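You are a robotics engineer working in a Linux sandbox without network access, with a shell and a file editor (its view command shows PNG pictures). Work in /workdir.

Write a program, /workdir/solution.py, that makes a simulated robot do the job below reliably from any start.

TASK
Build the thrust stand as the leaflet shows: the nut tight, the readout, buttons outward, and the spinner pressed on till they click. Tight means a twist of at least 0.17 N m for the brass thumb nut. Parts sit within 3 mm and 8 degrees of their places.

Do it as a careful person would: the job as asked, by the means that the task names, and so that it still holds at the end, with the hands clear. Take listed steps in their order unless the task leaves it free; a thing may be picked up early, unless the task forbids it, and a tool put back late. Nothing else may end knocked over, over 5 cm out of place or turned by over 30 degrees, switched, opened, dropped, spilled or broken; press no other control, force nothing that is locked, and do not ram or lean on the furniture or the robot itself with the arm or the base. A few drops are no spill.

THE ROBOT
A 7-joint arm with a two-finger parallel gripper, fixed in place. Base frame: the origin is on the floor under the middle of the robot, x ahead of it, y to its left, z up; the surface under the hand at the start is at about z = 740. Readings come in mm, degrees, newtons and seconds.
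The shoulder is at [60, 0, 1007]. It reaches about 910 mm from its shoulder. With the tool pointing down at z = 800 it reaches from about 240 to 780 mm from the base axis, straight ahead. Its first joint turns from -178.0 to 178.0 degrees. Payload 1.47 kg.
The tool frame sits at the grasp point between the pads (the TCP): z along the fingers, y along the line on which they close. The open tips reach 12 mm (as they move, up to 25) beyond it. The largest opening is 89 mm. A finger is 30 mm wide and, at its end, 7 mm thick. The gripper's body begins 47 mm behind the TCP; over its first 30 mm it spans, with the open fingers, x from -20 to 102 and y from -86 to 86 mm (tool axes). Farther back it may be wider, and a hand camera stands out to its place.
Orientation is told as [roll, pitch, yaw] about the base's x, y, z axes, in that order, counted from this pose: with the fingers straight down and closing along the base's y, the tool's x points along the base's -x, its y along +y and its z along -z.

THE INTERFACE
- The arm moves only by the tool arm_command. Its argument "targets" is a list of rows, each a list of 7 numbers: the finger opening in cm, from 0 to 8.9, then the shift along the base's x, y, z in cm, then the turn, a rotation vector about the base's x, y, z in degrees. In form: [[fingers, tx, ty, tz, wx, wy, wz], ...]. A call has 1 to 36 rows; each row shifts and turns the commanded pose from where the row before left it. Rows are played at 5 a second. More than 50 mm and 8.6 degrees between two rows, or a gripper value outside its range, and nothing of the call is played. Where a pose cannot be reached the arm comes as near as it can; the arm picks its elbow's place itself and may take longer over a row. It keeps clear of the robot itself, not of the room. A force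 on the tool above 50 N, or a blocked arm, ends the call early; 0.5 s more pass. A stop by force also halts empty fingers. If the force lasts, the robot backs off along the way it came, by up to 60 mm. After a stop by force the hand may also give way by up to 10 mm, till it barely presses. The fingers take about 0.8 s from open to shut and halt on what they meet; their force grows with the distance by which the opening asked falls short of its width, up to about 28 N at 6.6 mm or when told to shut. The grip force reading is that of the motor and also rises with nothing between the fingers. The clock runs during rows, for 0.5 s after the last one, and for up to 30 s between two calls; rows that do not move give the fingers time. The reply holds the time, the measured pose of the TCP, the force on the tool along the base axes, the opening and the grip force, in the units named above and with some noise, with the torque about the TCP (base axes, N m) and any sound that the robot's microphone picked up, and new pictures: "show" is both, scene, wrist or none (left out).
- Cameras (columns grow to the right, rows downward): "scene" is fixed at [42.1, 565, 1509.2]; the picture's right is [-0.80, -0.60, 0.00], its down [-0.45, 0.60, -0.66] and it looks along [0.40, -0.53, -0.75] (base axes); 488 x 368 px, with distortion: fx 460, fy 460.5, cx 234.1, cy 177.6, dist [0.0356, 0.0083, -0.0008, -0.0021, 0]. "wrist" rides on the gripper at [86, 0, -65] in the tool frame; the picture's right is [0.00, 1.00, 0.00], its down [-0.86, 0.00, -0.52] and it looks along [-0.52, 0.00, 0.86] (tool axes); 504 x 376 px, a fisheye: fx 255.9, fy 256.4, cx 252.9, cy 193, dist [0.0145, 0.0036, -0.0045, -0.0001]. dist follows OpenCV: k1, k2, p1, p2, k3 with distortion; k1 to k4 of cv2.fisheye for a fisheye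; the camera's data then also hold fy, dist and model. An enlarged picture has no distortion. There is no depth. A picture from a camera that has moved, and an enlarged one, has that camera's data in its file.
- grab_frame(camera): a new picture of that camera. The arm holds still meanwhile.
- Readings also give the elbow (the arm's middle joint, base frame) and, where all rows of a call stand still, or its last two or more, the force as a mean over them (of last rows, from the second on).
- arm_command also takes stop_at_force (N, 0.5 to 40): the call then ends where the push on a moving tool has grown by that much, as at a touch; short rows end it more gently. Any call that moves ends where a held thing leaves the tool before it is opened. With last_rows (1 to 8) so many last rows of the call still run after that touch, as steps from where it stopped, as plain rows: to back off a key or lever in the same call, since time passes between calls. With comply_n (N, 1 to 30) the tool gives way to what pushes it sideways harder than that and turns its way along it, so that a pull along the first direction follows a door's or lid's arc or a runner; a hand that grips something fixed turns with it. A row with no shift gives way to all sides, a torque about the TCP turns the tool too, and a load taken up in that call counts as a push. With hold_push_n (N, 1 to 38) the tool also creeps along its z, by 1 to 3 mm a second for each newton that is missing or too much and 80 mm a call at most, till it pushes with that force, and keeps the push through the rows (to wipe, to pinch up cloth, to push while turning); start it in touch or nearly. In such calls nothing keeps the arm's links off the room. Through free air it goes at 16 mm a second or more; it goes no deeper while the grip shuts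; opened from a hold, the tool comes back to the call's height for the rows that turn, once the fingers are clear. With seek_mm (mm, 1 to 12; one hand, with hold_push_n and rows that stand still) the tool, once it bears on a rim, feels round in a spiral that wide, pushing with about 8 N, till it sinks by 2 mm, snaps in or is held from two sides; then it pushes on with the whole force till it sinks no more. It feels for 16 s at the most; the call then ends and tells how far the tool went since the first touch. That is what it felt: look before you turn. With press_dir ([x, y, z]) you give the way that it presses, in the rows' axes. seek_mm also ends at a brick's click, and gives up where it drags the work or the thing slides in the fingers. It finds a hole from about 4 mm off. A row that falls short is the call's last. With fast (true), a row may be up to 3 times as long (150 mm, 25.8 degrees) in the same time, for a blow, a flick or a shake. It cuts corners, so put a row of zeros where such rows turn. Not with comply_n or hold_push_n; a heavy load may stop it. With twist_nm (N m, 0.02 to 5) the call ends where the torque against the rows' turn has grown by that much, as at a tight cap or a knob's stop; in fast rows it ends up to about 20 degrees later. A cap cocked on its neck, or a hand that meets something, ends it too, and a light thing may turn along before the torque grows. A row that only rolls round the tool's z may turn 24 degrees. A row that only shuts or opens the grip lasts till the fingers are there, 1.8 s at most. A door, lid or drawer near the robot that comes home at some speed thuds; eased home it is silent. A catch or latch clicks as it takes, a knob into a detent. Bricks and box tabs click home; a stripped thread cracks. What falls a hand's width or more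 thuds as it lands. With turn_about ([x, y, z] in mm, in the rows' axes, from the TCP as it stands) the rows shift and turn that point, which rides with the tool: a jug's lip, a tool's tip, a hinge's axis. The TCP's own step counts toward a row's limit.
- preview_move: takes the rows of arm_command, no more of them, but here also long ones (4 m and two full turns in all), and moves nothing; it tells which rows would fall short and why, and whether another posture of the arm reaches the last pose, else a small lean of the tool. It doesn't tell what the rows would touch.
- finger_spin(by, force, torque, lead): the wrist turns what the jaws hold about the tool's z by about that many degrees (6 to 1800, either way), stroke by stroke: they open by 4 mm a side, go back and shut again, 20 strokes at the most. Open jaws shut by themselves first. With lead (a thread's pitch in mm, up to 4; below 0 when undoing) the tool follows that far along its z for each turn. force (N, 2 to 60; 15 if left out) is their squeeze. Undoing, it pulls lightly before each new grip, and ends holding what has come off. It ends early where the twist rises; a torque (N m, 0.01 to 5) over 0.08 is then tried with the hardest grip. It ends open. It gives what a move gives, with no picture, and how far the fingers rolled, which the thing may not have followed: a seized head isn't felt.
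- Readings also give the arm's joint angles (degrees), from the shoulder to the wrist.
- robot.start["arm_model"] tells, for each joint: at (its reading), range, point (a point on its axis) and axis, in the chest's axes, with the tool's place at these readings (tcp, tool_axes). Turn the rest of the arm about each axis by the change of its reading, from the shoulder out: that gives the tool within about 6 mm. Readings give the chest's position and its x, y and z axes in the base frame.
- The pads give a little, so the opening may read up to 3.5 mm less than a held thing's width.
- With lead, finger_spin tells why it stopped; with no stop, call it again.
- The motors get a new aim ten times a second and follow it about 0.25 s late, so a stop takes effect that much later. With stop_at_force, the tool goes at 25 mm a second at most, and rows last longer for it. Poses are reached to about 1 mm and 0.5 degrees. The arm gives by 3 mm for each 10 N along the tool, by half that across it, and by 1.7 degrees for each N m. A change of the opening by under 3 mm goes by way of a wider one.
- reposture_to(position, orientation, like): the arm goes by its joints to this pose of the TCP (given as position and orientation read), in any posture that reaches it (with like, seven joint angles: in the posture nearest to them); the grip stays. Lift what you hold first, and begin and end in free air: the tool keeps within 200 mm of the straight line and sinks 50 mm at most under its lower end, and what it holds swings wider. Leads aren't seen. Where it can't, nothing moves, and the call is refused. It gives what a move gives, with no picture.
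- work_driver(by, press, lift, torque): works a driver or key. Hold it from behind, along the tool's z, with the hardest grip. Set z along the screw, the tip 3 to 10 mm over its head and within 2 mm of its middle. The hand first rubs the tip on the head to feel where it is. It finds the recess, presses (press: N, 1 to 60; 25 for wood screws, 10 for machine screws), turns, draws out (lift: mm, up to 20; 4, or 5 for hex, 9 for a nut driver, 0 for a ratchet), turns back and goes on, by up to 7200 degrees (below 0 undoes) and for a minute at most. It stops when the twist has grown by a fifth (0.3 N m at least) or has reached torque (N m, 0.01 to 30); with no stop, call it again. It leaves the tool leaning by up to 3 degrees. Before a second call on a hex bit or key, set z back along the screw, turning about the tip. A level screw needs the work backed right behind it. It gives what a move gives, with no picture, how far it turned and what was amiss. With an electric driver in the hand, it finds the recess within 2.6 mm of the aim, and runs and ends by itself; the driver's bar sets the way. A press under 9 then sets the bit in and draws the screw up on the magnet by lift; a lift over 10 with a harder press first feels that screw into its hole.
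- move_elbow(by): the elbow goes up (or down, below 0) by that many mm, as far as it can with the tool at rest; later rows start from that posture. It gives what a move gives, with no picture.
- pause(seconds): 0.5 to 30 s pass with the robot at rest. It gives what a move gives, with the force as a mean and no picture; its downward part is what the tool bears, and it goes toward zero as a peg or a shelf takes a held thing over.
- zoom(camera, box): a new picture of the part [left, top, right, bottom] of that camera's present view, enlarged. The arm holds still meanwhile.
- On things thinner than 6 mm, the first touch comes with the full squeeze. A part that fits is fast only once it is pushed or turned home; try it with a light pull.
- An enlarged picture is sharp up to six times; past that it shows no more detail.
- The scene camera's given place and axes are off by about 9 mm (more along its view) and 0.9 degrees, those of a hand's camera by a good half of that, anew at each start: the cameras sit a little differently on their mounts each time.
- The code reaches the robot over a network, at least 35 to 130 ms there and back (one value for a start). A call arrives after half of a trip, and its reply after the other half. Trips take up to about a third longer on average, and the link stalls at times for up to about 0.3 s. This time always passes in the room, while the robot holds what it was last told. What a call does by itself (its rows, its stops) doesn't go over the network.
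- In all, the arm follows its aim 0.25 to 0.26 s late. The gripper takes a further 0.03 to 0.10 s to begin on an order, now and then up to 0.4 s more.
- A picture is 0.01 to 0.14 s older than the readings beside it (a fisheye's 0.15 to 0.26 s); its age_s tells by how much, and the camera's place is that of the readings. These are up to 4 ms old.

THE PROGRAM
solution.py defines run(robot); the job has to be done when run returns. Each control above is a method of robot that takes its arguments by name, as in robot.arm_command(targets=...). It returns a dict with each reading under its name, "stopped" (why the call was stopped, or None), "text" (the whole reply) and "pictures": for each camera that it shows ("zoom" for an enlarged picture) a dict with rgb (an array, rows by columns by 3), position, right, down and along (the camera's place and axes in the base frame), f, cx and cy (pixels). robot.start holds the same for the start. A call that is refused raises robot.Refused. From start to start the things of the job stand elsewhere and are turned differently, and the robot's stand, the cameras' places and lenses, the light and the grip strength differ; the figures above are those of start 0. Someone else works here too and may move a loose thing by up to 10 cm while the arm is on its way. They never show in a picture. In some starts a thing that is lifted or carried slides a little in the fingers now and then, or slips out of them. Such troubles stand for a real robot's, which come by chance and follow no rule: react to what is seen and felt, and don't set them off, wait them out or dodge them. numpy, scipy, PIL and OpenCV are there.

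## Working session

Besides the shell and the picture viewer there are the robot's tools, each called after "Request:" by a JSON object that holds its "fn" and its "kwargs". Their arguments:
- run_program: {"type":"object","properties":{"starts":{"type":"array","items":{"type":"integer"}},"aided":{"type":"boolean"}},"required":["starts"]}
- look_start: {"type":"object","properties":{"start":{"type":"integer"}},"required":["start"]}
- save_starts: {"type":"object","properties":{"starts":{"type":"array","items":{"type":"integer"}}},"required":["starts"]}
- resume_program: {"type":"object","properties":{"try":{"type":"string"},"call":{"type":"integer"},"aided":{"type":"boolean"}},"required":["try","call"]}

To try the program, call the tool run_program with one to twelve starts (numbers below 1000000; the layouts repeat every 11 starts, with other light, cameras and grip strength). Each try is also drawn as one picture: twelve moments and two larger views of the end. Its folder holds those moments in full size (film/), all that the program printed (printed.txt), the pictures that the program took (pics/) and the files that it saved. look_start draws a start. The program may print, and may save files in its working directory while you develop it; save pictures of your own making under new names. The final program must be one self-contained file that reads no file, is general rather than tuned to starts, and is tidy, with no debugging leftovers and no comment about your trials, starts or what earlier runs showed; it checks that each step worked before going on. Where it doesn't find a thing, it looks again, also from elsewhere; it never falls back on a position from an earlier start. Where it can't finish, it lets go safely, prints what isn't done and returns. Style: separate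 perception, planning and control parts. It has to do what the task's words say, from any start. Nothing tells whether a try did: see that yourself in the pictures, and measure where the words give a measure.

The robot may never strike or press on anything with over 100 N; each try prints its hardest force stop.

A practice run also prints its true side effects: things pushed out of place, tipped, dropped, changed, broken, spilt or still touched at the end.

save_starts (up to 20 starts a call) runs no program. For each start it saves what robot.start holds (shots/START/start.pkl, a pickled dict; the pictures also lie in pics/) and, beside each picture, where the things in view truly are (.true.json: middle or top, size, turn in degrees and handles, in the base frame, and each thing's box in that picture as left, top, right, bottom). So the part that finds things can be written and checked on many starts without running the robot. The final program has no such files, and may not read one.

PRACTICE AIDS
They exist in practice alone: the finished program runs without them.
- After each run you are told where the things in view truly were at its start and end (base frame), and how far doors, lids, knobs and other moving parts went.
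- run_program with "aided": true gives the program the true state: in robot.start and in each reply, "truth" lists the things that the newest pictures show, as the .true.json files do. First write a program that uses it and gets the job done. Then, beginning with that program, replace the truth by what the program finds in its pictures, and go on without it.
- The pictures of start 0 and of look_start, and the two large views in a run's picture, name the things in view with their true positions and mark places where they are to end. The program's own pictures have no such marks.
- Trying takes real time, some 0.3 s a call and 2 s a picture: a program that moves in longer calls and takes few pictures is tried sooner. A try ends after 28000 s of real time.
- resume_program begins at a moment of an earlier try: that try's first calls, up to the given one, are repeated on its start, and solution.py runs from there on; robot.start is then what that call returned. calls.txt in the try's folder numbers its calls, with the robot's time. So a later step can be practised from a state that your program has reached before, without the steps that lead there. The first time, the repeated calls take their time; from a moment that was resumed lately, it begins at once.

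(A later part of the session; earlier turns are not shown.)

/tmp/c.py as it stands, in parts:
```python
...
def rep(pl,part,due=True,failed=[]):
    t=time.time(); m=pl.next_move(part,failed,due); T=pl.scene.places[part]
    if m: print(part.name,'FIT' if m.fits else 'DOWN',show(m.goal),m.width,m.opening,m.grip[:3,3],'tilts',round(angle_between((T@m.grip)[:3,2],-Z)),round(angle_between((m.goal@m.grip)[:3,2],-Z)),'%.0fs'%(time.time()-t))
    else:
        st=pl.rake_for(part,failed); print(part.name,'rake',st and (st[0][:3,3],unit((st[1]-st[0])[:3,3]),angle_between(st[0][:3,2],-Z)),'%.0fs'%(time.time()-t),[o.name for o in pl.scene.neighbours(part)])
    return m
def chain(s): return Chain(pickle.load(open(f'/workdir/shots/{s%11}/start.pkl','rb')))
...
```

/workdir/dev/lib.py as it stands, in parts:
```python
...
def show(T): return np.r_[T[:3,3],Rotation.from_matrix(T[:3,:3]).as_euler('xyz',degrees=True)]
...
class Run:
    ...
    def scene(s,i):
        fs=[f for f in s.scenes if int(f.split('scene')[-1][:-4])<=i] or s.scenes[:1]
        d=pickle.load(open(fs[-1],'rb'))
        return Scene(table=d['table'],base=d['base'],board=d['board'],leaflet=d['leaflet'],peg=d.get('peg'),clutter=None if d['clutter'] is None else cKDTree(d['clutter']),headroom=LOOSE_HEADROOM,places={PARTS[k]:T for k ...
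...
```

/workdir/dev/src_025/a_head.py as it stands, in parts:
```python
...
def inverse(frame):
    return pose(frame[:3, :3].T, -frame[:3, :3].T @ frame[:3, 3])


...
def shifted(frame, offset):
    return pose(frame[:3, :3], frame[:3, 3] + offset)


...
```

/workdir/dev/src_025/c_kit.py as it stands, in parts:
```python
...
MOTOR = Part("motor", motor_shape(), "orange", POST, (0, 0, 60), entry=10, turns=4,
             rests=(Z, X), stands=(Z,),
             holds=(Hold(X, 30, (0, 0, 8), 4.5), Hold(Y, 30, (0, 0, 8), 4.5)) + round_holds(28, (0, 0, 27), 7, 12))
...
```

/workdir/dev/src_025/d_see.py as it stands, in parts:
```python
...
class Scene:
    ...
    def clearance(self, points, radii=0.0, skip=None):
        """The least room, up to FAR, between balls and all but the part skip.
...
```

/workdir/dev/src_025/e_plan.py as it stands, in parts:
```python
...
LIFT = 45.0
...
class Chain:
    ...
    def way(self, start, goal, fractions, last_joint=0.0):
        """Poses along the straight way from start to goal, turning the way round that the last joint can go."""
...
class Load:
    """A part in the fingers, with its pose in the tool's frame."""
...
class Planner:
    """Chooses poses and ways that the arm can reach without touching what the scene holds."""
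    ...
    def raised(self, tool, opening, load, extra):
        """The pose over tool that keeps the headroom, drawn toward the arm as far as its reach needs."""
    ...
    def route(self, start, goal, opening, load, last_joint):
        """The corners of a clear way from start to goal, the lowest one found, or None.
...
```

```bash
cd /workdir && cut -c1-220 runs/025_start116/log.txt | grep -v "^.*   push\|  feel" | head -220
```

```text
[   0     0 #0] overlook 1
[   3     3 #2] twisted [  94.5  -33.2  -54.2  109.5  -26.4   91.3 -135.4]
[   5     7 #3] REPOSTURE [ 19.9 -15.    0.3 110.8   0.2  84.2   0. ]
[  12    10 #6] overlook 10
[  77    52 #37]  flat 0.48 [892.1 323.5 751.3  -0.    0.  -82.6]
[ 747   152 #56] calib [642.6 218.6 748.6  -0.   -0.  -86.6] [-0.2  3.9  9.7 -0.   0.9 -0.6] [0.7  0.69 0.71 0.68 0.75 0.63] [41, 44, 47, 50, 53, 56]
[ 785   152 #56]  flat 0.76 [672.5 219.8 748.6   0.    0.  -87. ]
[ 824   152 #56]  sight propeller 0.46 [744.7  43.9 748.6  -0.    0.  108.4] 6
[ 829   152 #56]  sight motor post 0.61 [674.2 343.9 749.9   0.   -0.   56.6] 6
[ 862   152 #56]  sight readout 0.57 [812.5 374.  766.  158.5   6.8 -68.4] 6
[ 873   152 #56]  sight motor 0.34 [611.1  20.9 745.3   0.   -0.   63.5] 6
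[ 884   152 #56]  sight thumb nut 0.5 [754.4 445.3 746.8   8.1   3.4   0.6] 6
[ 954   152 #56]  sight load cell 0.45 [ 531.3  382.6  750.7    0.    -0.  -154.8] 6
[ 957   152 #56]  sight spinner 0.64 [540.7 313.3 750.1  13.7  -2.9  -0.6] 6
[ 995   196 #62] inspect readout [806.4 372.8 748.3 -15.4   4.7 -68.9] [0.71 0.81] [59, 62] 
[ 997   196 #62] move readout DOWN [684.1   0.1 748.6   0.    0.    0. ] 60 78.0 tilt 37 53 at [ 0. -9. 26.]
[1008   209 #65]  confirm True [806.4 372.2 748.5 -15.4   4.7 -68.9] [0.81 0.63 0.81]
[1016   217 #67]    shut 60.0 27.3 [-0.4, 0.2, -0.5] [ 22.  70.   7.  54. -12.  18.  14.]
[1037   230 #72]  held  72 0.8 0.77 shift [-0.73 -0.13  0.51] turn [ 0.17 -0.35 -0.24]
[1072   259 #83] inspect readout [684.2   1.1 748.6   0.    0.    0.4] [0.81 0.82] [80, 83] 
[1091   274 #89] inspect propeller [740.9  42.8 752.2   0.    0.  108.4] [0.7 0.7] [86, 89] 
[1109   289 #95] inspect motor [610.9  20.9 748.6   0.   -0.   63.7] [0.68 0.64] [92, 95] 
[1110   289 #95] move readout FIT 38 56.0 tilt 0 0 at [ 0.  0. 29.]
[1119   298 #98]  confirm True [684.1   1.  748.6   0.   -0.    0.3] [0.81 0.81 0.83]
[1127   306 #100]    shut 38.1 27.6 [0.5, 0.1, -0.4] [  9.  43. -12.  88.  10.  50.  -6.]
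[1136   313 #102]    note stopped in row 11: the held thing left the tool; the commanded pose is now the measured on None [31.8, 34.2, -20.0, 95.9, 14.4, 52.3, 62.0] 0.0 [632.6, 156.4, 825.1]
[1136   313 #102] TROUBLE stopped in row 11: the held thing left the tool; the commanded pose is now the measured one go fit
[1141   319 #104] overlook 4
[1182   345 #117]  sight readout 0.46 [649.6  83.9 751.2  -0.    0.  -30.8] 108
[1205   366 #123] inspect readout [649.7  84.8 748.6   0.    0.  -30.7] [0.82 0.82] [120, 123] 
[1206   366 #123] move readout FIT 60 78.0 tilt 0 0 at [ 0.  0. 26.]
[1219   381 #126]  confirm True [649.8  84.8 748.6   0.    0.  -30.7] [0.82 0.82 0.81]
[1226   389 #128]    shut 60.0 27.7 [-0.1, 0.7, 2.9] [ 34.  43. -32.  96.  28.  50. 111.]
[1257   406 #133]  base [643.2 218.8 748.6   0.    0.  -86.5] [0.64 0.15] 0.54
[1261   406 #134]  held  134 0.72 0.67 shift [-0.03 -0.18 -0.31] turn [ 0.18  0.35 -0.22]
[1268   411 #135]    start off [ 1.2  -0.41 10.  ] [   4.   37.   24.   95.  -18.   51. -148.]
[1295   421 #140]  held  140 0.7 0.65 shift [-0.03 -0.18 -0.31] turn [ 0.2   0.36 -0.23]
[1300   425 #141]    start off [0.21 0.37 9.3 ] [   3.   38.   24.   95.  -18.   51. -149.]
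[1325   436 #145]    note  snap [4.0, 39.2, 23.3, 95.8, -19.6, 48.9, -147.7] 60.0 [607.8, 236.1, 788.0]
[1358   458 #155] inspect readout [607.7 237.  766.5  -0.    0.  -85.8] [0.81 0.81] [152, 155] [0.56 0.43 0.   0.73]
[1358   458 #155] ACCEPT readout
[1379   472 #161] inspect load cell [ 530.8  383.5  748.6    0.     0.  -154.9] [0.67 0.7 ] [158, 161] 
[1398   488 #167] inspect spinner [542.4 312.  748.6  -0.   -0.   -1.2] [0.74 0.74] [164, 167] 
[1400   488 #167] move load cell FIT 22 40.0 tilt 0 0 at [-24.   0.  30.]
[1411   498 #170]  confirm True [ 530.8  383.4  748.6    0.     0.  -154.9] [0.66 0.7  0.58]
[1419   506 #172]    shut 21.8 27.9 [-0.4, -1.0, -0.2] [36. 44.  4. 86. -4. 50. 16.]
[1438   515 #175]    note stopped in row 1: the held thing left the tool; the commanded pose is now the measured one None [12.6, 43.0, 14.9, 74.2, -10.8, 63.9, -64.6] 0.0 [662.6, 254.1, 860.2]
[1438   515 #175] TROUBLE stopped in row 1: the held thing left the tool; the commanded pose is now the measured one go fit
[1467   533 #183] inspect load cell FAILED [664.7 228.1 776.6   0.    0.  -86.5] 0.16 [180, 183]
[1467   533 #183] overlook 4
[1507   565 #193]  sight motor 0.35 [613.7  19.9 748.3  -0.    0.   63.2] 187
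[1521   565 #193]  sight load cell 0.44 [ 609.4  -92.5  762.6 -104.9    5.1 -159.2] 187
[1557   596 #199] inspect load cell FAILED [ 609.4  -92.5  762.6 -104.9    5.1 -159.2] 0.03 [196, 199]
[1573   596 #199]  sight load cell 0.38 [685.8 201.7 775.8 -90.   -0.  -90. ] 187
[1614   632 #205] inspect load cell [685.2 202.2 774.8 -90.    0.  -90. ] [0.74 0.57] [202, 205] 
[1617   632 #205] move load cell DOWN [595.1 404.4 759.6 -90.    0.  127.1] 86 89.0 tilt 0 0 at [ 0. -7. 16.]
[1633   649 #208]  confirm True [685.6 202.  774.8 -90.    0.  -89.9] [0.7  0.65 0.59]
[1640   657 #210]    shut 86.3 28.2 [-0.2, 0.8, 2.2] [   5.   54.   19.   69.  -18.   60. -154.]
[1666   673 #216]  held  216 0.62 0.53 shift [ 0.13 -0.26 -0.53] turn [-0.06 -0.07  0.1 ]
[1699   700 #227] inspect load cell [596.3 405.6 759.6 -90.    0.  126.9] [0.59 0.64] [224, 227] 
[1719   718 #233] inspect motor post [676.8 343.7 748.6  -0.   -0.   55.7] [0.61 0.74] [230, 233] 
[1723   718 #233] move load cell DOWN [597.  389.5 791.6 -22.9 -90.    0. ] 20 38.0 tilt 53 38 at [-11. -17.  10.]
[1737   734 #236]  confirm True [596.3 405.7 759.6 -90.    0.  126.9] [0.58 0.63 0.61]
[1743   742 #238]    shut 19.8 28.4 [0.2, -0.6, -0.5] [ 65.  68. -25.  58. -28.  74. 116.]
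[1765   753 #242]  held  242 0.63 0.55 shift [-0.4  -0.22 -0.41] turn [ 0.04 -0.51 -0.16]
[1798   780 #253] inspect load cell [ 596.7  390.9  791.6  137.4  -90.  -160.1] [0.58 0.55] [250, 253] 
[1802   780 #253] move load cell DOWN [ 583.1  395.3  748.6    0.     0.  -172.9] 22 40.0 tilt 53 38 at [-7.  0. 30.]
[1811   791 #256]  confirm True [ 596.8  390.9  791.6  123.4  -90.  -146.8] [0.58 0.55 0.4 ]
[1819   799 #258]    shut 22.3 27.9 [0.3, -0.3, -0.1] [ 54.  45.  -4.  94. -69.  52. 126.]
[1837   810 #260]    note stopped in row 30: the held thing left the tool; the commanded pose is now the measured on None [26.3, 35.6, 14.1, 103.3, -76.0, 25.9, -84.3] 0.0 [588.6, 395.7, 815.0]
[1837   810 #260] TROUBLE stopped in row 30: the held thing left the tool; the commanded pose is now the measured one go set_down
[1841   816 #262] overlook 4
[1902   844 #275]  sight load cell 0.52 [583.9 416.3 747.3  -0.    0.  164.1] 266
[1931   886 #281] inspect load cell [584.  415.4 748.6   0.    0.  164.1] [0.63 0.64] [278, 281] 
[1934   886 #281] move load cell FIT 22 40.0 tilt 0 0 at [-24.   0.  30.]
[1946   902 #284]  confirm True [583.9 415.1 748.6  -0.    0.  164. ] [0.66 0.6  0.68]
[1952   910 #286]    shut 22.1 28.1 [0.9, -0.1, 0.3] [37. 56.  0. 65.  0. 60. 53.]
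[1977   922 #291]  base [642.8 218.2 748.6  -0.    0.  -86.6] [-0.42 -0.55] 0.51
[1981   922 #292]  held  292 0.64 0.58 shift [-0.07  0.04 -0.17] turn [ 0.07 -0.25 -0.57]
[1986   928 #293]    start off [-0.7   1.16 38.34] [ 15.  43.  12.  76.  -9.  62. -66.]
[2032   958 #305] inspect load cell [664.1 227.8 776.5  -0.    0.  -85.8] [0.76 0.75] [301, 305] [ 0.37 -0.09  0.    0.82]
[2032   958 #305] ACCEPT load cell
[2050   977 #311] inspect thumb nut [757.  442.2 748.6  -0.   -0.    0.7] [0.62 0.72] [308, 311] 
[2051   977 #311] move thumb nut DOWN [541.  433.2 748.6   0.    0.   12. ] 24 42.0 tilt 30 30 at [-2. -1. 33.]
[2061   987 #315]  confirm True [757.  442.  748.6  -0.    0.    1. ] [0.63 0.71 0.76]
[2066   995 #317]    shut 24.0 27.9 [0.5, -0.5, 0.4] [30. 72.  4. 46. -8. 32.  5.]
[2080  1004 #321]  held  321 0.69 0.6 shift [ 0.54 -0.07 -1.03] turn [-0.03  0.35 -0.01]
[2110  1032 #332] inspect thumb nut [541.1 433.  748.6   0.    0.   12. ] [0.64 0.69] [329, 332] 
[2111  1032 #332] move thumb nut FIT 24 42.0 tilt 0 0 at [ 0.  0. 29.]
[2119  1040 #335]  confirm True [541.1 432.9 748.6   0.    0.   11.9] [0.6  0.69 0.62]
[2126  1048 #337]    shut 24.1 28.4 [0.8, -0.6, -1.1] [ 25.  50.  23.  79. -22.  55. -78.]
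[2134  1054 #339]    note stopped in row 9: the held thing left the tool; the commanded pose is now the measured one None [22.0, 42.1, 16.3, 79.6, -12.8, 60.1, -48.6] 0.2 [594.6, 354.9, 839.0]
[2134  1054 #339] TROUBLE stopped in row 9: the held thing left the tool; the commanded pose is now the measured one go fit
[2155  1073 #347] inspect load cell [664.4 227.8 776.8  -0.    0.  -85.8] [0.74 0.75] [344, 347] [0.34 0.2  0.   0.82]
[2155  1073 #347] overlook 4
[2189  1100 #360]  sight propeller 0.6 [742.6  46.6 756.7   0.    0.  108.5] 351
[2190  1100 #360]  sight thumb nut 0.61 [556.6 412.9 748.   -0.   -0.   -0.2] 351
[2209  1116 #366] inspect thumb nut [556.1 413.  748.6  -0.   -0.   -0.3] [0.66 0.67] [363, 366] 
[2210  1116 #366] move thumb nut FIT 24 42.0 tilt 0 0 at [ 0.  0. 29.]
[2222  1128 #369]  confirm True [556.2 413.1 748.6  -0.    0.   -0.5] [0.66 0.66 0.63]
[2229  1136 #371]    shut 23.6 28.1 [0.4, -0.6, 0.7] [ 28.  48.  17.  81. -15.  53. -41.]
[2247  1145 #375]  base [642.9 218.4 748.6  -0.    0.  -86.6] [0.08 0.2 ] 0.61
[2250  1145 #376]  held  376 0.64 0.53 shift [-0.04 -0.17 -0.45] turn [-0.09  0.46 -0.  ]
[2254  1150 #377]    start off [ 0.92  0.06 11.79] [20. 44.  6. 74. -4. 62. -8.]
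[2282  1171 #386] inspect thumb nut [662.5 259.4 802.8  -0.   -0.  -56.5] [0.67 0.69] [383, 386] [0.3  6.21 0.   0.  ]
[2376  1248 #390]    spin False  F [-0.2, 0.1, 0.3] w 34.4 
[2476  1324 #391]    note the twist at the wrist rose to the torque asked for None [27.0, 44.9, -6.3, 75.5, 6.7, 59.7, 74.1] 34.4 [662.6, 257.8, 826.2]
[2476  1324 #391]    spin True  F [-0.6, -0.4, 0.5] w 34.4 
[2498  1342 #399] inspect thumb nut [662.7 259.3 796.6  -0.   -0.  -56.4] [0.7  0.64] [396, 399] [0.45 0.01 0.   0.  ]
[2498  1342 #399] ACCEPT thumb nut
[2515  1358 #405] inspect load cell [664.2 227.7 776.3   0.    0.  -85.8] [0.71 0.68] [402, 405] [ 0.2  -0.28  0.    0.79]
[2533  1375 #411] inspect motor post [676.9 343.2 748.6  -0.   -0.   55.6] [0.62 0.75] [408, 411] 
[2534  1375 #411] move motor post FIT 22 40.0 tilt 0 0 at [ 0.  6. 60.]
[2543  1383 #414]  confirm True [676.9 343.3 748.6  -0.    0.   55.5] [0.62 0.75 0.73]
[2550  1390 #416]    shut 22.2 28.0 [0.5, 0.1, -0.7] [  19.   62.   22.   50.  -21.   71. -108.]
[2575  1406 #422]  base [642.4 218.2 748.6   0.    0.  -86.6] [-0.54 -0.2 ] 0.59
[2579  1406 #423]  held  423 0.6 0.49 shift [-0.02 -0.26  0.92] turn [ 0.29  0.02 -0.12]
[2583  1411 #424]    start off [ 0.7   0.19 15.77] [13. 39.  7. 78. -5. 64. 17.]
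[2605  1421 #429]  held  429 0.62 0.3 shift [ 0.03 -0.25  3.12] turn [ 0.18  0.1  -0.21]
[2609  1425 #430]    start off [-0.32 -0.2  16.05] [13. 38.  7. 78. -5. 64. 17.]
[2638  1446 #439] inspect motor post [665.9 195.8 796.5  -0.    0.  -85.3] [0.73 0.7 ] [436, 439] [0.64 0.14 0.   0.46]
[2638  1446 #439] ACCEPT motor post
[2655  1461 #445] inspect motor [610.8  20.9 748.6   0.   -0.   63.7] [0.67 0.65] [442, 445] 
[2675  1476 #451] inspect propeller [741.   42.9 752.3   0.   -0.  108.4] [0.7  0.69] [448, 451] 
[2677  1476 #451] move motor FIT 30 48.0 tilt 0 0 at [ 0.  0. 28.]
[2691  1493 #455]  confirm True [610.8  20.8 748.6   0.   -0.   63.8] [0.66 0.66 0.66]
[2698  1501 #457]    shut 30.1 28.4 [-0.5, 0.6, -0.3] [ -22.   33.   26.  109.  -21.   42. -137.]
[2713  1511 #460]    note stopped in row 12: the held thing left the tool; the commanded pose is now the measured on thud, thud [-17.2, -1.5, 27.6, 133.1, 0.6, 47.9, -69.6] 0.2 [482.5, 78.0, 884.1]
[2713  1511 #460] TROUBLE stopped in row 12: the held thing left the tool; the commanded pose is now the measured one go fit
[2736  1530 #468] inspect motor post [666.  195.7 796.3   0.    0.  -85.5] [0.72 0.61] [465, 468] [0.56 0.03 0.   0.32]
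[2736  1530 #468] overlook 4
[2775  1556 #481]  sight motor 0.0 None 472
[2775  1556 #481] overlook 10
[2871  1631 #512]  sight motor 0.0 None 485
[2871  1631 #512] overlook 11
[2975  1711 #547]  sight motor 0.16 [336.6 669.7 760.5 -19.5 -90.   25.5] 516
[3005  1746 #554] inspect motor FAILED [336.6 669.7 760.5 -19.5 -90.   25.5] 0.1 [550, 554]
[3014  1746 #554]  sight motor 0.0 None 516
```

```bash
cd /workdir && for s in 110 111 112 113 115 117 118 119 120; do echo "== $s"; ls -la --time-style=full-iso runs/025_start$s | grep -v "v[0-9]*.png\|held\|scene" | head -12; head -c 900 runs/025_start$s/log.txt 2>/dev/null | cut -c1-150; done; dmesg 2>/dev/null | tail -20
```

```text
== 110
total 27140
drwxr-xr-x  4 agent agent    4096 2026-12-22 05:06:38.357242068 +0000 .
drwxr-xr-x 70 agent agent    4096 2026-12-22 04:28:45.105163722 +0000 ..
-rw-r--r--  1 agent agent    7746 1970-01-01 00:00:00.000000000 +0000 calls.txt
drwxr-xr-x  2 agent agent    4096 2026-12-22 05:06:38.253242064 +0000 film
-rw-r--r--  1 agent agent 1403153 1970-01-01 00:00:00.000000000 +0000 film.png
-rw-r--r--  1 agent agent   11051 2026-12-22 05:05:57.821240671 +0000 log.txt
drwxr-xr-x  2 agent agent    4096 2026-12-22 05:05:57.377240655 +0000 pics
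-rw-r--r--  1 agent agent     130 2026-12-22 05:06:00.097240749 +0000 printed.txt
-rw-r--r--  1 agent agent  120897 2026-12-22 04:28:11.613182818 +0000 solution.py
-rw-r--r--  1 agent agent   24291 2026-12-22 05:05:57.421240657 +0000 views.pkl
[   0     0 #0] overlook 1
[   8     4 #4] overlook 10
[  13     9 #6] twisted [  48.7    4.6  -47.9   91.    14.6  108.3 -152.8]
[  15    13 #7] REPOSTURE [ 11.9 -14.9  -0.6 110.6   0.1  84.3  -0.2]
[  78    51 #41]  flat 0.59 [664.3 114.3 749.6  -0.   -0.  -93.3]
[ 783   154 #59] calib [449.6 140.2 747.9   0.   -0.  -88.8] [ 3.8 -1.2  8.3  0.2  0.4 -0.4] [0.6  0.68 0.62 0.64 0.64 0.65] [44, 47, 50, 53, 56, 59]
[ 793   154 #59]  flat 0.76 [479.9 140.5 747.9  -0.   -0.  -89. ]
[ 833   154 #59]  sight propeller 0.44 [544.4 -36.  744.2  -0.   -0.  106.2] 4
[ 842   154 #59]  sight motor post 0.5 [348.5  48.6 747.5   0.   -0.   37.8] 4
[ 895   154 #59]  sight readout 0.4 [567.3 172.5 748.    0.   -0.  -96.7] 4
[ 911   154 #59]  sight motor 0.36 [356.  125.9 748.1   0.    0.   93.6] 4
[ 917   154 #59]  sight thumb nut 0.4 [345.3 376.6 746.1   0.   -0.   -0.9] 4
[ 966   154 #59]  sight load ce
== 111
total 5012
drwxr-xr-x  4 agent agent   4096 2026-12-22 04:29:39.513165597 +0000 .
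drwxr-xr-x 70 agent agent   4096 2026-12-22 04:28:45.105163722 +0000 ..
drwxr-xr-x  2 agent agent   4096 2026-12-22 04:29:39.465165595 +0000 .link
-rw-r--r--  1 agent agent    884 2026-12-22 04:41:19.877189734 +0000 log.txt
drwxr-xr-x  2 agent agent   4096 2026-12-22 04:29:39.432285156 +0000 pics
-rw-r--r--  1 agent agent      0 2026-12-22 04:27:40.703747963 +0000 printed.txt
-rw-r--r--  1 agent agent 120897 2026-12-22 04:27:39.310069944 +0000 solution.py
-rw-r--r--  1 agent agent   4814 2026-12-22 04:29:39.584443017 +0000 views.pkl
[   0     0 #0] overlook 1
[   2     3 #2] twisted [  80.7  -23.   -44.3  110.   -15.8   87.  -140.4]
[   5     6 #3] REPOSTURE [ 25.7 -14.7  -0.4 110.5  -0.3  84.3   0.1]
[  11     9 #6] overlook 10
[  81    54 #40]  flat 0.73 [789.6 147.7 726.8   0.   -0.  -98.2]
[ 122    83 #58] calib [529.9 182.3 747.9   0.   -0.  -92. ] [ -2.2   3.8 -13.2   0.    0.   -0.4] [0.53 0.63 0.59 0.61 0.6  0.62] [43, 46, 49, 52, 55
[ 491    83 #58]  flat 0.74 [560.1 181.4 747.9  -0.    0.  -92.1]
[ 740    83 #58]  sight propeller 0.57 [612.1  -1.  751.   -0.    0.  103.2] 6
[ 744    83 #58]  sight motor post 0.51 [641.4 426.9 746.8  -0.   -0.   48.5] 6
[ 758    83 #58]  sight readout 0.56 [ 433.6  431.5  766.7 -180.     0.   -76. ] 6
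[ 773    83 #58]  sight motor 0.36 [688.7 -61.3 747.5  -0.    0.   29.5] 6
[ 817    83 #58]  sight thumb nut 0.51 [722.9 303.  735.4   0.   -0.    0.1] 6
== 112
total 5108
drwxr-xr-x  4 agent agent   4096 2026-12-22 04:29:39.157165585 +0000 .
drwxr-xr-x 70 agent agent   4096 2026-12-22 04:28:45.105163722 +0000 ..
drwxr-xr-x  2 agent agent   4096 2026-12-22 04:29:39.101165583 +0000 .link
-rw-r--r--  1 agent agent    647 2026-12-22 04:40:15.945187531 +0000 log.txt
drwxr-xr-x  2 agent agent   4096 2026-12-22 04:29:39.083680268 +0000 pics
-rw-r--r--  1 agent agent      0 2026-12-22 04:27:39.223019317 +0000 printed.txt
-rw-r--r--  1 agent agent 120897 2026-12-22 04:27:37.810005706 +0000 solution.py
-rw-r--r--  1 agent agent   4814 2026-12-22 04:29:39.208175553 +0000 views.pkl
[   0     0 #0] overlook 1
[   2     3 #2] twisted [-101.9  -42.5   57.5  108.1   35.    96.7  131.8]
[   5     6 #3] REPOSTURE [-16.6 -14.8   0.9 110.4   0.1  84.5  -0.1]
[  11    10 #6] overlook 10
[  82    56 #43]  flat 0.62 [791.4 260.  750.6  -0.    0.  -93.1]
[ 123    87 #62] calib [554.4 230.  747.6  -0.   -0.  -87.7] [ 5.9  0.9 11.1  0.1 -0.3  0.3] [0.6  0.64 0.65 0.58 0.64 0.59] [46, 50, 53, 56, 59, 62]
[ 130    87 #62]  flat 0.74 [585.1 233.3 747.6   0.   -0.  -87.3]
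[ 750    87 #62]  sight propeller 0.48 [652.3  55.8 756.7  -0.    0.  107.5] 6
[ 755    87 #62]  sight motor post 0.48 [ 427.2  183.1  748.3  134.3  -90.  -115.6] 6
== 113
total 29580
drwxr-xr-x  4 agent agent    4096 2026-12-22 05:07:49.213244510 +0000 .
drwxr-xr-x 70 agent agent    4096 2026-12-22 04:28:45.105163722 +0000 ..
-rw-r--r--  1 agent agent    8720 1970-01-01 00:00:00.000000000 +0000 calls.txt
drwxr-xr-x  2 agent agent    4096 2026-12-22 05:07:49.109244506 +0000 film
-rw-r--r--  1 agent agent 1354771 1970-01-01 00:00:00.000000000 +0000 film.png
-rw-r--r--  1 agent agent   11443 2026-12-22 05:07:08.265243099 +0000 log.txt
drwxr-xr-x  2 agent agent   12288 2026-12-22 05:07:07.853243084 +0000 pics
-rw-r--r--  1 agent agent     166 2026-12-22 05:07:10.449243174 +0000 printed.txt
-rw-r--r--  1 agent agent  120897 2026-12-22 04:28:12.427756044 +0000 solution.py
-rw-r--r--  1 agent agent   27590 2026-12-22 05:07:07.901243086 +0000 views.pkl
[   0     0 #0] overlook 1
[  10     6 #5] overlook 10
[  74    49 #38]  flat 0.69 [804.9 230.5 731.2   0.   -0.  -83. ]
[ 741   146 #56] calib [554.2 225.8 748.   -0.    0.  -89.3] [ 0.1  6.2 -4.2 -0.4  0.5 -0.2] [0.66 0.63 0.67 0.65 0.71 0.64] [41, 44, 47, 50, 53, 56]
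[ 781   146 #56]  flat 0.87 [584.5 226.3 748.   -0.    0.  -89.2]
[ 795   146 #56]  sight propeller 0.72 [646.9  47.5 752.   -0.    0.  105.8] 5
[ 800   146 #56]  sight motor post 0.58 [700.1 341.  747.7  -0.   -0.   62.2] 5
[ 871   146 #56]  sight readout 0.53 [440.6 323.1 746.6  -1.4 -15.    0.4] 5
[ 882   146 #56]  sight motor 0.47 [712.3  21.5 749.6   0.   -0.   42.7] 5
[ 884   146 #56]  sight thumb nut 0.67 [468.7 529.8 741.8   0.   -0.    0.1] 5
[ 893   146 #56]  sight load cell 0.57 [538.3 394.6 748.4   0.    0.  -87. ] 5
[ 897   146 #56]  sight spinner 0.68 [699.6  77.4 747.7   0.   -0.   -0.2] 5
[ 947   190 #62] 
== 115
total 27128
drwxr-xr-x  4 agent agent    4096 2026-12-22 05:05:21.869239432 +0000 .
drwxr-xr-x 70 agent agent    4096 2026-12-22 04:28:45.105163722 +0000 ..
-rw-r--r--  1 agent agent    7341 1970-01-01 00:00:00.000000000 +0000 calls.txt
drwxr-xr-x  2 agent agent    4096 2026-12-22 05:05:21.713239426 +0000 film
-rw-r--r--  1 agent agent 1418208 1970-01-01 00:00:00.000000000 +0000 film.png
-rw-r--r--  1 agent agent    9702 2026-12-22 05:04:38.917237951 +0000 log.txt
drwxr-xr-x  2 agent agent    4096 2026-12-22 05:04:38.473237936 +0000 pics
-rw-r--r--  1 agent agent      67 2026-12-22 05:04:41.325238034 +0000 printed.txt
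-rw-r--r--  1 agent agent  120897 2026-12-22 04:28:43.646507213 +0000 solution.py
-rw-r--r--  1 agent agent   24562 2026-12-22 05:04:38.529237938 +0000 views.pkl
[   0     0 #0] overlook 1
[  11     6 #5] overlook 10
[ 674    40 #36]  flat 0.63 [733.2 118.4 744.1   0.    0.  -96.8]
[ 781   107 #54] calib [488.9 134.9 748.    0.   -0.  -91.3] [ 5.5  3.9 -0.8 -0.9 -0.3 -0.2] [0.63 0.7  0.64 0.65 0.67 0.62] [39, 42, 45, 48, 51, 54]
[ 794   107 #54]  flat 0.89 [519.1 134.5 748.    0.    0.  -91.3]
[ 812   107 #54]  sight propeller 0.72 [575.  -46.7 751.3  -0.    0.  103.8] 5
[ 816   107 #54]  sight motor post 0.66 [505.4 247.8 747.6  -0.   -0.   41.4] 5
[ 873   107 #54]  sight readout 0.48 [569.6 253.2 749.1  -0.   -0.  175.9] 5
[ 881   107 #54]  sight motor 0.43 [ 593.9 -162.   739.2    0.     0.    -0.7] 5
[ 882   107 #54]  sight thumb nut 0.71 [561.2 324.3 748.6   0.    0.   -0.3] 5
[ 931   107 #54]  sight load cell 0.47 [434.5 329.8 749.2   0.    0.   59. ] 5
[ 933   107 #54]  sight spinner 0.67 [397.2 231.8 748.    6.4  17.   -0.1] 5
[ 966   149
== 117
total 5024
drwxr-xr-x  4 agent agent   4096 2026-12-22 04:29:35.745165467 +0000 .
drwxr-xr-x 70 agent agent   4096 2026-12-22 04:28:45.105163722 +0000 ..
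drwxr-xr-x  2 agent agent   4096 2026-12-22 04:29:35.721165466 +0000 .link
-rw-r--r--  1 agent agent    871 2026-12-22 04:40:19.389187650 +0000 log.txt
drwxr-xr-x  2 agent agent   4096 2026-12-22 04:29:35.709505829 +0000 pics
-rw-r--r--  1 agent agent      0 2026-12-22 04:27:41.362096730 +0000 printed.txt
-rw-r--r--  1 agent agent 120897 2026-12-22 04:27:40.021523660 +0000 solution.py
-rw-r--r--  1 agent agent   4814 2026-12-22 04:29:35.769177281 +0000 views.pkl
[   0     0 #0] overlook 1
[   2     3 #2] twisted [-99.8 -40.5  57.1 108.   33.2  95.7 133.6]
[   5     7 #3] REPOSTURE [-15.8 -15.    0.1 110.6   0.   84.4  -0.2]
[  11    10 #6] overlook 10
[  77    53 #38]  flat 0.82 [827.5 166.8 740.7   0.   -0.  -87.7]
[ 115    84 #56] calib [589.3 185.4 748.1  -0.    0.  -89.9] [ 2.5 -4.5  0.1 -0.2 -0.3 -0.3] [0.64 0.67 0.71 0.64 0.69 0.64] [41, 44, 47, 50, 53, 56]
[ 118    84 #56]  flat 0.82 [619.2 185.4 748.1  -0.    0.  -90. ]
[ 126    84 #56]  sight propeller 0.69 [679.2   5.9 752.2  -0.   -0.  105.2] 6
[ 493    84 #56]  sight motor post 0.62 [459.3 397.8 739.9  -0.   -0.   64.3] 6
[ 745    84 #56]  sight readout 0.69 [ 490.   465.7  764.1 -171.2    3.3  156.9] 6
[ 754    84 #56]  sight motor 0.45 [622.5 -13.4 747.9  -0.   -0.  -13. ] 6
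[ 756    84 #56]  sight thumb nut 0.68 [481.8 322.4 749.    0.    0.    0.1] 6
== 118
total 3796
drwxr-xr-x  4 agent agent   4096 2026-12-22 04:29:54.985166130 +0000 .
drwxr-xr-x 70 agent agent   4096 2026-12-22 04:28:45.105163722 +0000 ..
drwxr-xr-x  2 agent agent   4096 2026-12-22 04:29:51.537166011 +0000 .link
-rw-r--r--  1 agent agent     55 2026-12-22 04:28:55.509164080 +0000 log.txt
drwxr-xr-x  2 agent agent   4096 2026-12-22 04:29:51.497019672 +0000 pics
-rw-r--r--  1 agent agent      0 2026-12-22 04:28:44.585163704 +0000 printed.txt
-rw-r--r--  1 agent agent 120897 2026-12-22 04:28:43.224742210 +0000 solution.py
-rw-r--r--  1 agent agent   3170 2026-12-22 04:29:57.801166227 +0000 views.pkl
[   0     0 #0] overlook 1
[   9     6 #4] overlook 10
== 119
total 3692
drwxr-xr-x  4 agent agent   4096 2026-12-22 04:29:52.845166056 +0000 .
drwxr-xr-x 70 agent agent   4096 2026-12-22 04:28:45.105163722 +0000 ..
drwxr-xr-x  2 agent agent   4096 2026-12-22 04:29:51.597166013 +0000 .link
-rw-r--r--  1 agent agent     55 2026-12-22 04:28:59.073164203 +0000 log.txt
drwxr-xr-x  2 agent agent   4096 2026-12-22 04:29:51.531437690 +0000 pics
-rw-r--r--  1 agent agent      0 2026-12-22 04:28:46.606860656 +0000 printed.txt
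-rw-r--r--  1 agent agent 120897 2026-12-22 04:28:45.121392089 +0000 solution.py
-rw-r--r--  1 agent agent   3170 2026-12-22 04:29:54.685166120 +0000 views.pkl
[   0     0 #0] overlook 1
[   9     6 #4] overlook 10
== 120
total 25940
drwxr-xr-x  4 agent agent    4096 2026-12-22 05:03:10.805234915 +0000 .
drwxr-xr-x 70 agent agent    4096 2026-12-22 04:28:45.105163722 +0000 ..
-rw-r--r--  1 agent agent    6809 1970-01-01 00:00:00.000000000 +0000 calls.txt
drwxr-xr-x  2 agent agent    4096 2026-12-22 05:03:10.673234910 +0000 film
-rw-r--r--  1 agent agent 1429424 1970-01-01 00:00:00.000000000 +0000 film.png
-rw-r--r--  1 agent agent    9707 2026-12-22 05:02:35.997820551 +0000 log.txt
drwxr-xr-x  2 agent agent    4096 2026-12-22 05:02:35.433233696 +0000 pics
-rw-r--r--  1 agent agent      27 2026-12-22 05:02:38.089233787 +0000 printed.txt
-rw-r--r--  1 agent agent  120897 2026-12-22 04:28:12.045555626 +0000 solution.py
-rw-r--r--  1 agent agent   22090 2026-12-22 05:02:35.489233698 +0000 views.pkl
[   0     0 #0] overlook 1
[  10     6 #5] overlook 10
[  69    42 #36]  flat 0.77 [653.9 -19.6 735.5   0.   -0.  -89.7]
[ 730   106 #54] calib [438.7  85.1 748.    0.    0.  -89.8] [ 3.7 -3.  -5.3  0.2 -0.2 -0. ] [0.68 0.63 0.63 0.64 0.66 0.66] [39, 42, 45, 48, 51, 54]
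[ 740   106 #54]  flat 0.83 [469.3  84.8 748.    0.    0.  -90. ]
[ 782   106 #54]  sight propeller 0.7 [528.5 -94.9 750.8   0.   -0.  105.1] 5
[ 787   106 #54]  sight motor post 0.55 [323.3 360.6 739.8  -0.    0.   26.6] 5
[ 797   106 #54]  sight readout 0.68 [607.  241.  748.1  -0.    0.    5.5] 5
[ 810   106 #54]  sight motor 0.52 [340.4 209.4 747.5   0.    0.   18.5] 5
[ 812   106 #54]  sight thumb nut 0.66 [298.  300.6 739.4   0.   -0.    0.4] 5
[ 889   106 #54]  sight load cell 0.54 [532.7 342.8 748.1  -0.8  11.2  87.5] 5
[ 911   106 #54]  sight spinner 0.32 [304.6 -26.9 739.    0.   -0.    0.2] 5
[ 957   181 #61] i
```

```bash
cd /workdir && grep -H "TROUBLE" runs/01[3-9]_*/log.txt runs/02[0-5]_*/log.txt | grep -i "left the\|slipped\|slid" | sed 's/; the commanded pose is now the measured one//' | cut -c1-200
```

```text
runs/016_start1/log.txt:[ 253   152 #84] TROUBLE it has slipped in the fingers pick bring
runs/016_start1/log.txt:[ 338   210 #121] TROUBLE stopped in row 2: the held thing left the tool go fit
runs/016_start1/log.txt:[1121   800 #382] TROUBLE it has slipped in the fingers pick bring
runs/018_start2/log.txt:[ 384   223 #139] TROUBLE it does not slide on bring run
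runs/019_start10/log.txt:[1184   662 #291] TROUBLE stopped in row 9: the held thing left the tool pick bring
runs/019_start10/log.txt:[1351   768 #346] TROUBLE it has slipped in the fingers go set_down
runs/019_start10/log.txt:[1656   951 #452] TROUBLE it has slid too far in the fingers bring advance
runs/019_start3/log.txt:[ 532   274 #156] TROUBLE stopped in row 18: the held thing left the tool go fit
runs/019_start9/log.txt:[1001   580 #368] TROUBLE stopped in row 9: the held thing left the tool pick bring
runs/019_start9/log.txt:[1312   759 #449] TROUBLE it has slid too far in the fingers bring advance
runs/019_start9/log.txt:[1406   814 #480] TROUBLE it has slid too far in the fingers bring advance
runs/019_start9/log.txt:[1481   863 #505] TROUBLE stopped in row 8: the held thing left the tool pick bring
runs/019_start9/log.txt:[2084  1201 #628] TROUBLE stopped in row 9: the held thing left the tool pick bring
runs/022_start34/log.txt:[ 306   213 #101] TROUBLE stopped in row 13: the held thing left the tool _dropping go
runs/022_start34/log.txt:[ 927   617 #299] TROUBLE stopped in row 11: the held thing left the tool _dropping go
runs/023_start0/log.txt:[ 350   266 #131] TROUBLE stopped in row 13: the held thing left the tool go set_down
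runs/023_start0/log.txt:[ 407   317 #158] TROUBLE stopped in row 9: the held thing left the tool pick carry_out
runs/023_start0/log.txt:[1298  1010 #479] TROUBLE it has slipped in the fingers go set_down
runs/023_start8/log.txt:[1040   562 #218] TROUBLE it has slipped in the fingers set_down g
runs/023_start8/log.txt:[1160   672 #281] TROUBLE it has slipped in the fingers set_down g
runs/024_start22/log.txt:[ 212   126 #67] TROUBLE stopped in row 8: the held thing left the tool _dropping go
runs/024_start22/log.txt:[ 372   241 #121] TROUBLE stopped in row 9: the held thing left the tool _dropping pick
runs/024_start22/log.txt:[ 460   307 #147] TROUBLE stopped in row 31: the held thing left the tool _dropping go
runs/025_start110/log.txt:[1297   387 #134] TROUBLE stopped in row 17: the held thing left the tool go fit
runs/025_start113/log.txt:[1814   803 #234] TROUBLE it has slipped in the fingers go fit
runs/025_start113/log.txt:[2012   966 #296] TROUBLE stopped in row 9: the held thing left the tool go fit
runs/025_start116/log.txt:[1136   313 #102] TROUBLE stopped in row 11: the held thing left the tool go fit
runs/025_start116/log.txt:[1438   515 #175] TROUBLE stopped in row 1: the held thing left the tool go fit
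runs/025_start116/log.txt:[1837   810 #260] TROUBLE stopped in row 30: the held thing left the tool go set_down
runs/025_start116/log.txt:[2134  1054 #339] TROUBLE stopped in row 9: the held thing left the tool go fit
runs/025_start116/log.txt:[2713  1511 #460] TROUBLE stopped in row 12: the held thing left the tool go fit
```

```bash
cd /workdir && grep -n "edge_field\|\.colours\|colour_maps\|\.rgb\|blurred(" src/*.py | cut -c1-170; cat > /tmp/d.py <<'E'
import sys; sys.argv.append('x')
exec(open('/tmp/c.py').read())
R=Run('025_start116')
sc=R.scene(451); pl=Planner(chain(116),sc); m=rep(pl,MOTOR)
T=sc.places[MOTOR]; load=Load(MOTOR,inverse(m.grip),m.width)
a,b=shifted(T@m.grip,Z*LIFT),shifted(m.goal@m.grip,Z*(MOTOR.entry+20))
print(show(a),show(b))
for c in pl.route(a,b,m.width,load,-137.0): print(show(c))
for extra in (0,40,80):
  ts=pl.chain.way(pl.raised(a,30,load,extra),pl.raised(b,30,load,extra),np.linspace(0,1,12),-137.0)
  print([round(pl.clearance([t],30,MOTOR,load),1) for t in ts])
E
OMP_NUM_THREADS=1 timeout 570 python3 /tmp/d.py; grep -A6 "TROUBLE" runs/025_start11[03]/log.txt | cut -c1-190; grep "left the" runs/025_start11[03]/log.txt | grep note | cut -c100-300
```

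```text
src/d_see.py:9:def colour_maps(rgb):
src/d_see.py:52:        self.rgb = picture["rgb"].astype(np.float32)
src/d_see.py:56:        self.size = np.array(self.rgb.shape[1::-1])
src/d_see.py:112:    def blurred(self, sigma):
src/d_see.py:114:        return self._cached(("blurred", sigma), lambda: cv2.GaussianBlur(self.rgb, (0, 0), sigma))
src/d_see.py:118:        return self._cached("colours", lambda: colour_maps(self.rgb))
src/d_see.py:120:    def edge_field(self, sigma):
src/d_see.py:129:        body, reach = cv2.morphologyEx(self.blurred(0.7).min(2), cv2.MORPH_OPEN, disc), round(1.7 * radius)
src/d_see.py:136:        image = self.blurred(1.0)
src/d_see.py:158:        (points, tangents), (spots, kinds) = shape.outline(eye, samples), shape.colours(eye)
src/d_see.py:164:            found = view.sample(view.edge_field(blur * view.scale(middle)), points, shifts)
src/d_see.py:169:            colour_sum[kind] += view.sample(view.colours[kind], these, shifts).sum(1)
src/d_see.py:198:        profile = profile + cv2.remap(view.blurred(max(0.6, 0.7 * step)), at[..., 0], at[..., 1], cv2.INTER_LINEAR,
src/d_see.py:323:        return self.mean(lambda view, scale: cv2.GaussianBlur(view.colours[index], (0, 0), spread * scale))
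src/d_see.py:327:        grey = self.mean(lambda view, scale: view.blurred(1.5 * scale)[..., 1], doubt=1e-3)
src/d_see.py:401:    cover = floor.mean(lambda view, _: view.colours[:COLOURS.index("blue")].max(0))
motor FIT [665.89 195.8  856.46  -0.     0.   -85.35] 30 48.0 [ 0.    0.   28.13] tilts 0 0 2s
[610.84  20.88 821.73 180.    -0.   153.69] [ 665.89  195.8   914.59 -180.      0.      4.65]
[610.84  20.88 821.73 180.    -0.   153.69]
[610.84  20.88 852.73 180.    -0.   153.69]
[ 482.55   79.16  883.66 -180.     -0.     79.17]
[ 665.89  195.8   914.59 -180.      0.      4.65]
[ 665.89  195.8   914.59 -180.      0.      4.65]
[30.0, 30.0, 30.0, 30.0, 30.0, 30.0, 30.0, 25.1, 10.8, 6.4, 12.6, 21.0]
[30.0, 30.0, 30.0, 30.0, 30.0, 30.0, 30.0, 25.8, 15.4, 9.8, 15.4, 21.0]
[30.0, 30.0, 30.0, 30.0, 30.0, 30.0, 30.0, 25.8, 18.5, 17.0, 19.0, 21.0]
runs/025_start110/log.txt:[1297   387 #134] TROUBLE stopped in row 17: the held thing left the tool; the commanded pose is now the measured one go fit
runs/025_start110/log.txt-[1319   404 #142] inspect load cell [471.3 148.1 775.8  -0.    0.  -88.4] [0.7  0.71] [139, 142] [ 0.22 -0.07  0.    0.33]
runs/025_start110/log.txt-[1319   404 #142] overlook 4
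runs/025_start110/log.txt-[1346   424 #152]  sight thumb nut 0.67 [405.4 279.7 749.2  13.    1.6   0.3] 146
runs/025_start110/log.txt-[1369   441 #159] inspect thumb nut [405.6 275.3 747.9  -0.   -0.    0.3] [0.6  0.72] [155, 159] 
runs/025_start110/log.txt-[1370   441 #159] move thumb nut FIT 24 42.0 tilt 0 0 at [ 0.  0. 29.]
runs/025_start110/log.txt-[1379   449 #162]  confirm True [405.5 275.2 747.9  -0.    0.    0.3] [0.56 0.72 0.66]
--
runs/025_start113/log.txt:[1814   803 #234] TROUBLE it has slipped in the fingers go fit
runs/025_start113/log.txt-[1834   820 #242] inspect motor post [576.3 201.6 795.8  -0.   -0.  179.8] [0.57 0.63] [239, 242] [ 0.39 -0.11  0.    0.86]
runs/025_start113/log.txt-[1834   820 #242] overlook 4
runs/025_start113/log.txt-[1872   847 #255]  sight motor 0.47 [503.8  75.5 748.5  -0.    0.   63.7] 246
runs/025_start113/log.txt-[1893   867 #261] inspect motor [503.3  75.6 748.    0.    0.   63.4] [0.68 0.58] [258, 261] 
runs/025_start113/log.txt-[1895   867 #261] move motor FIT 30 48.0 tilt 0 0 at [ 0.  0. 28.]
runs/025_start113/log.txt-[1906   879 #264]  confirm True [503.3  75.6 748.   -0.    0.   63.4] [0.68 0.58 0.64]
--
runs/025_start113/log.txt:[2012   966 #296] TROUBLE stopped in row 9: the held thing left the tool; the commanded pose is now the measured one go fit
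runs/025_start113/log.txt-[2032   984 #304] inspect motor [576.5 201.5 855.8   0.    0.  179.5] [0.69 0.63] [301, 304] [0.22 0.07 0.   0.29]
runs/025_start113/log.txt-[2032   984 #304] overlook 4
runs/025_start113/log.txt-[2067  1012 #319]  sight propeller 0.71 [594.   58.8 747.9   0.   -0.  115.1] 308
runs/025_start113/log.txt-[2085  1029 #325] inspect propeller [594.2  58.6 748.   -0.    0.  115. ] [0.61 0.67] [322, 325] 
runs/025_start113/log.txt-[2086  1029 #325] move propeller FIT 14.8 32.8 tilt 0 0 at [ 0.  0. 27.]
runs/025_start113/log.txt-[2097  1042 #328]  confirm True [594.4  58.6 748.   -0.    0.  115. ] [0.62 0.66 0.72]
; the commanded pose is now the measured on None [4.0, 5.5, 29.0, 132.6, -3.8, 42.7, -41.6] 0.1 [431.2, 239.2, 848.3]
 the commanded pose is now the measured one thud [29.7, 0.2, -18.4, 128.5, 0.1, 50.8, -87.6] 0.0 [499.1, 88.1, 900.2]
```

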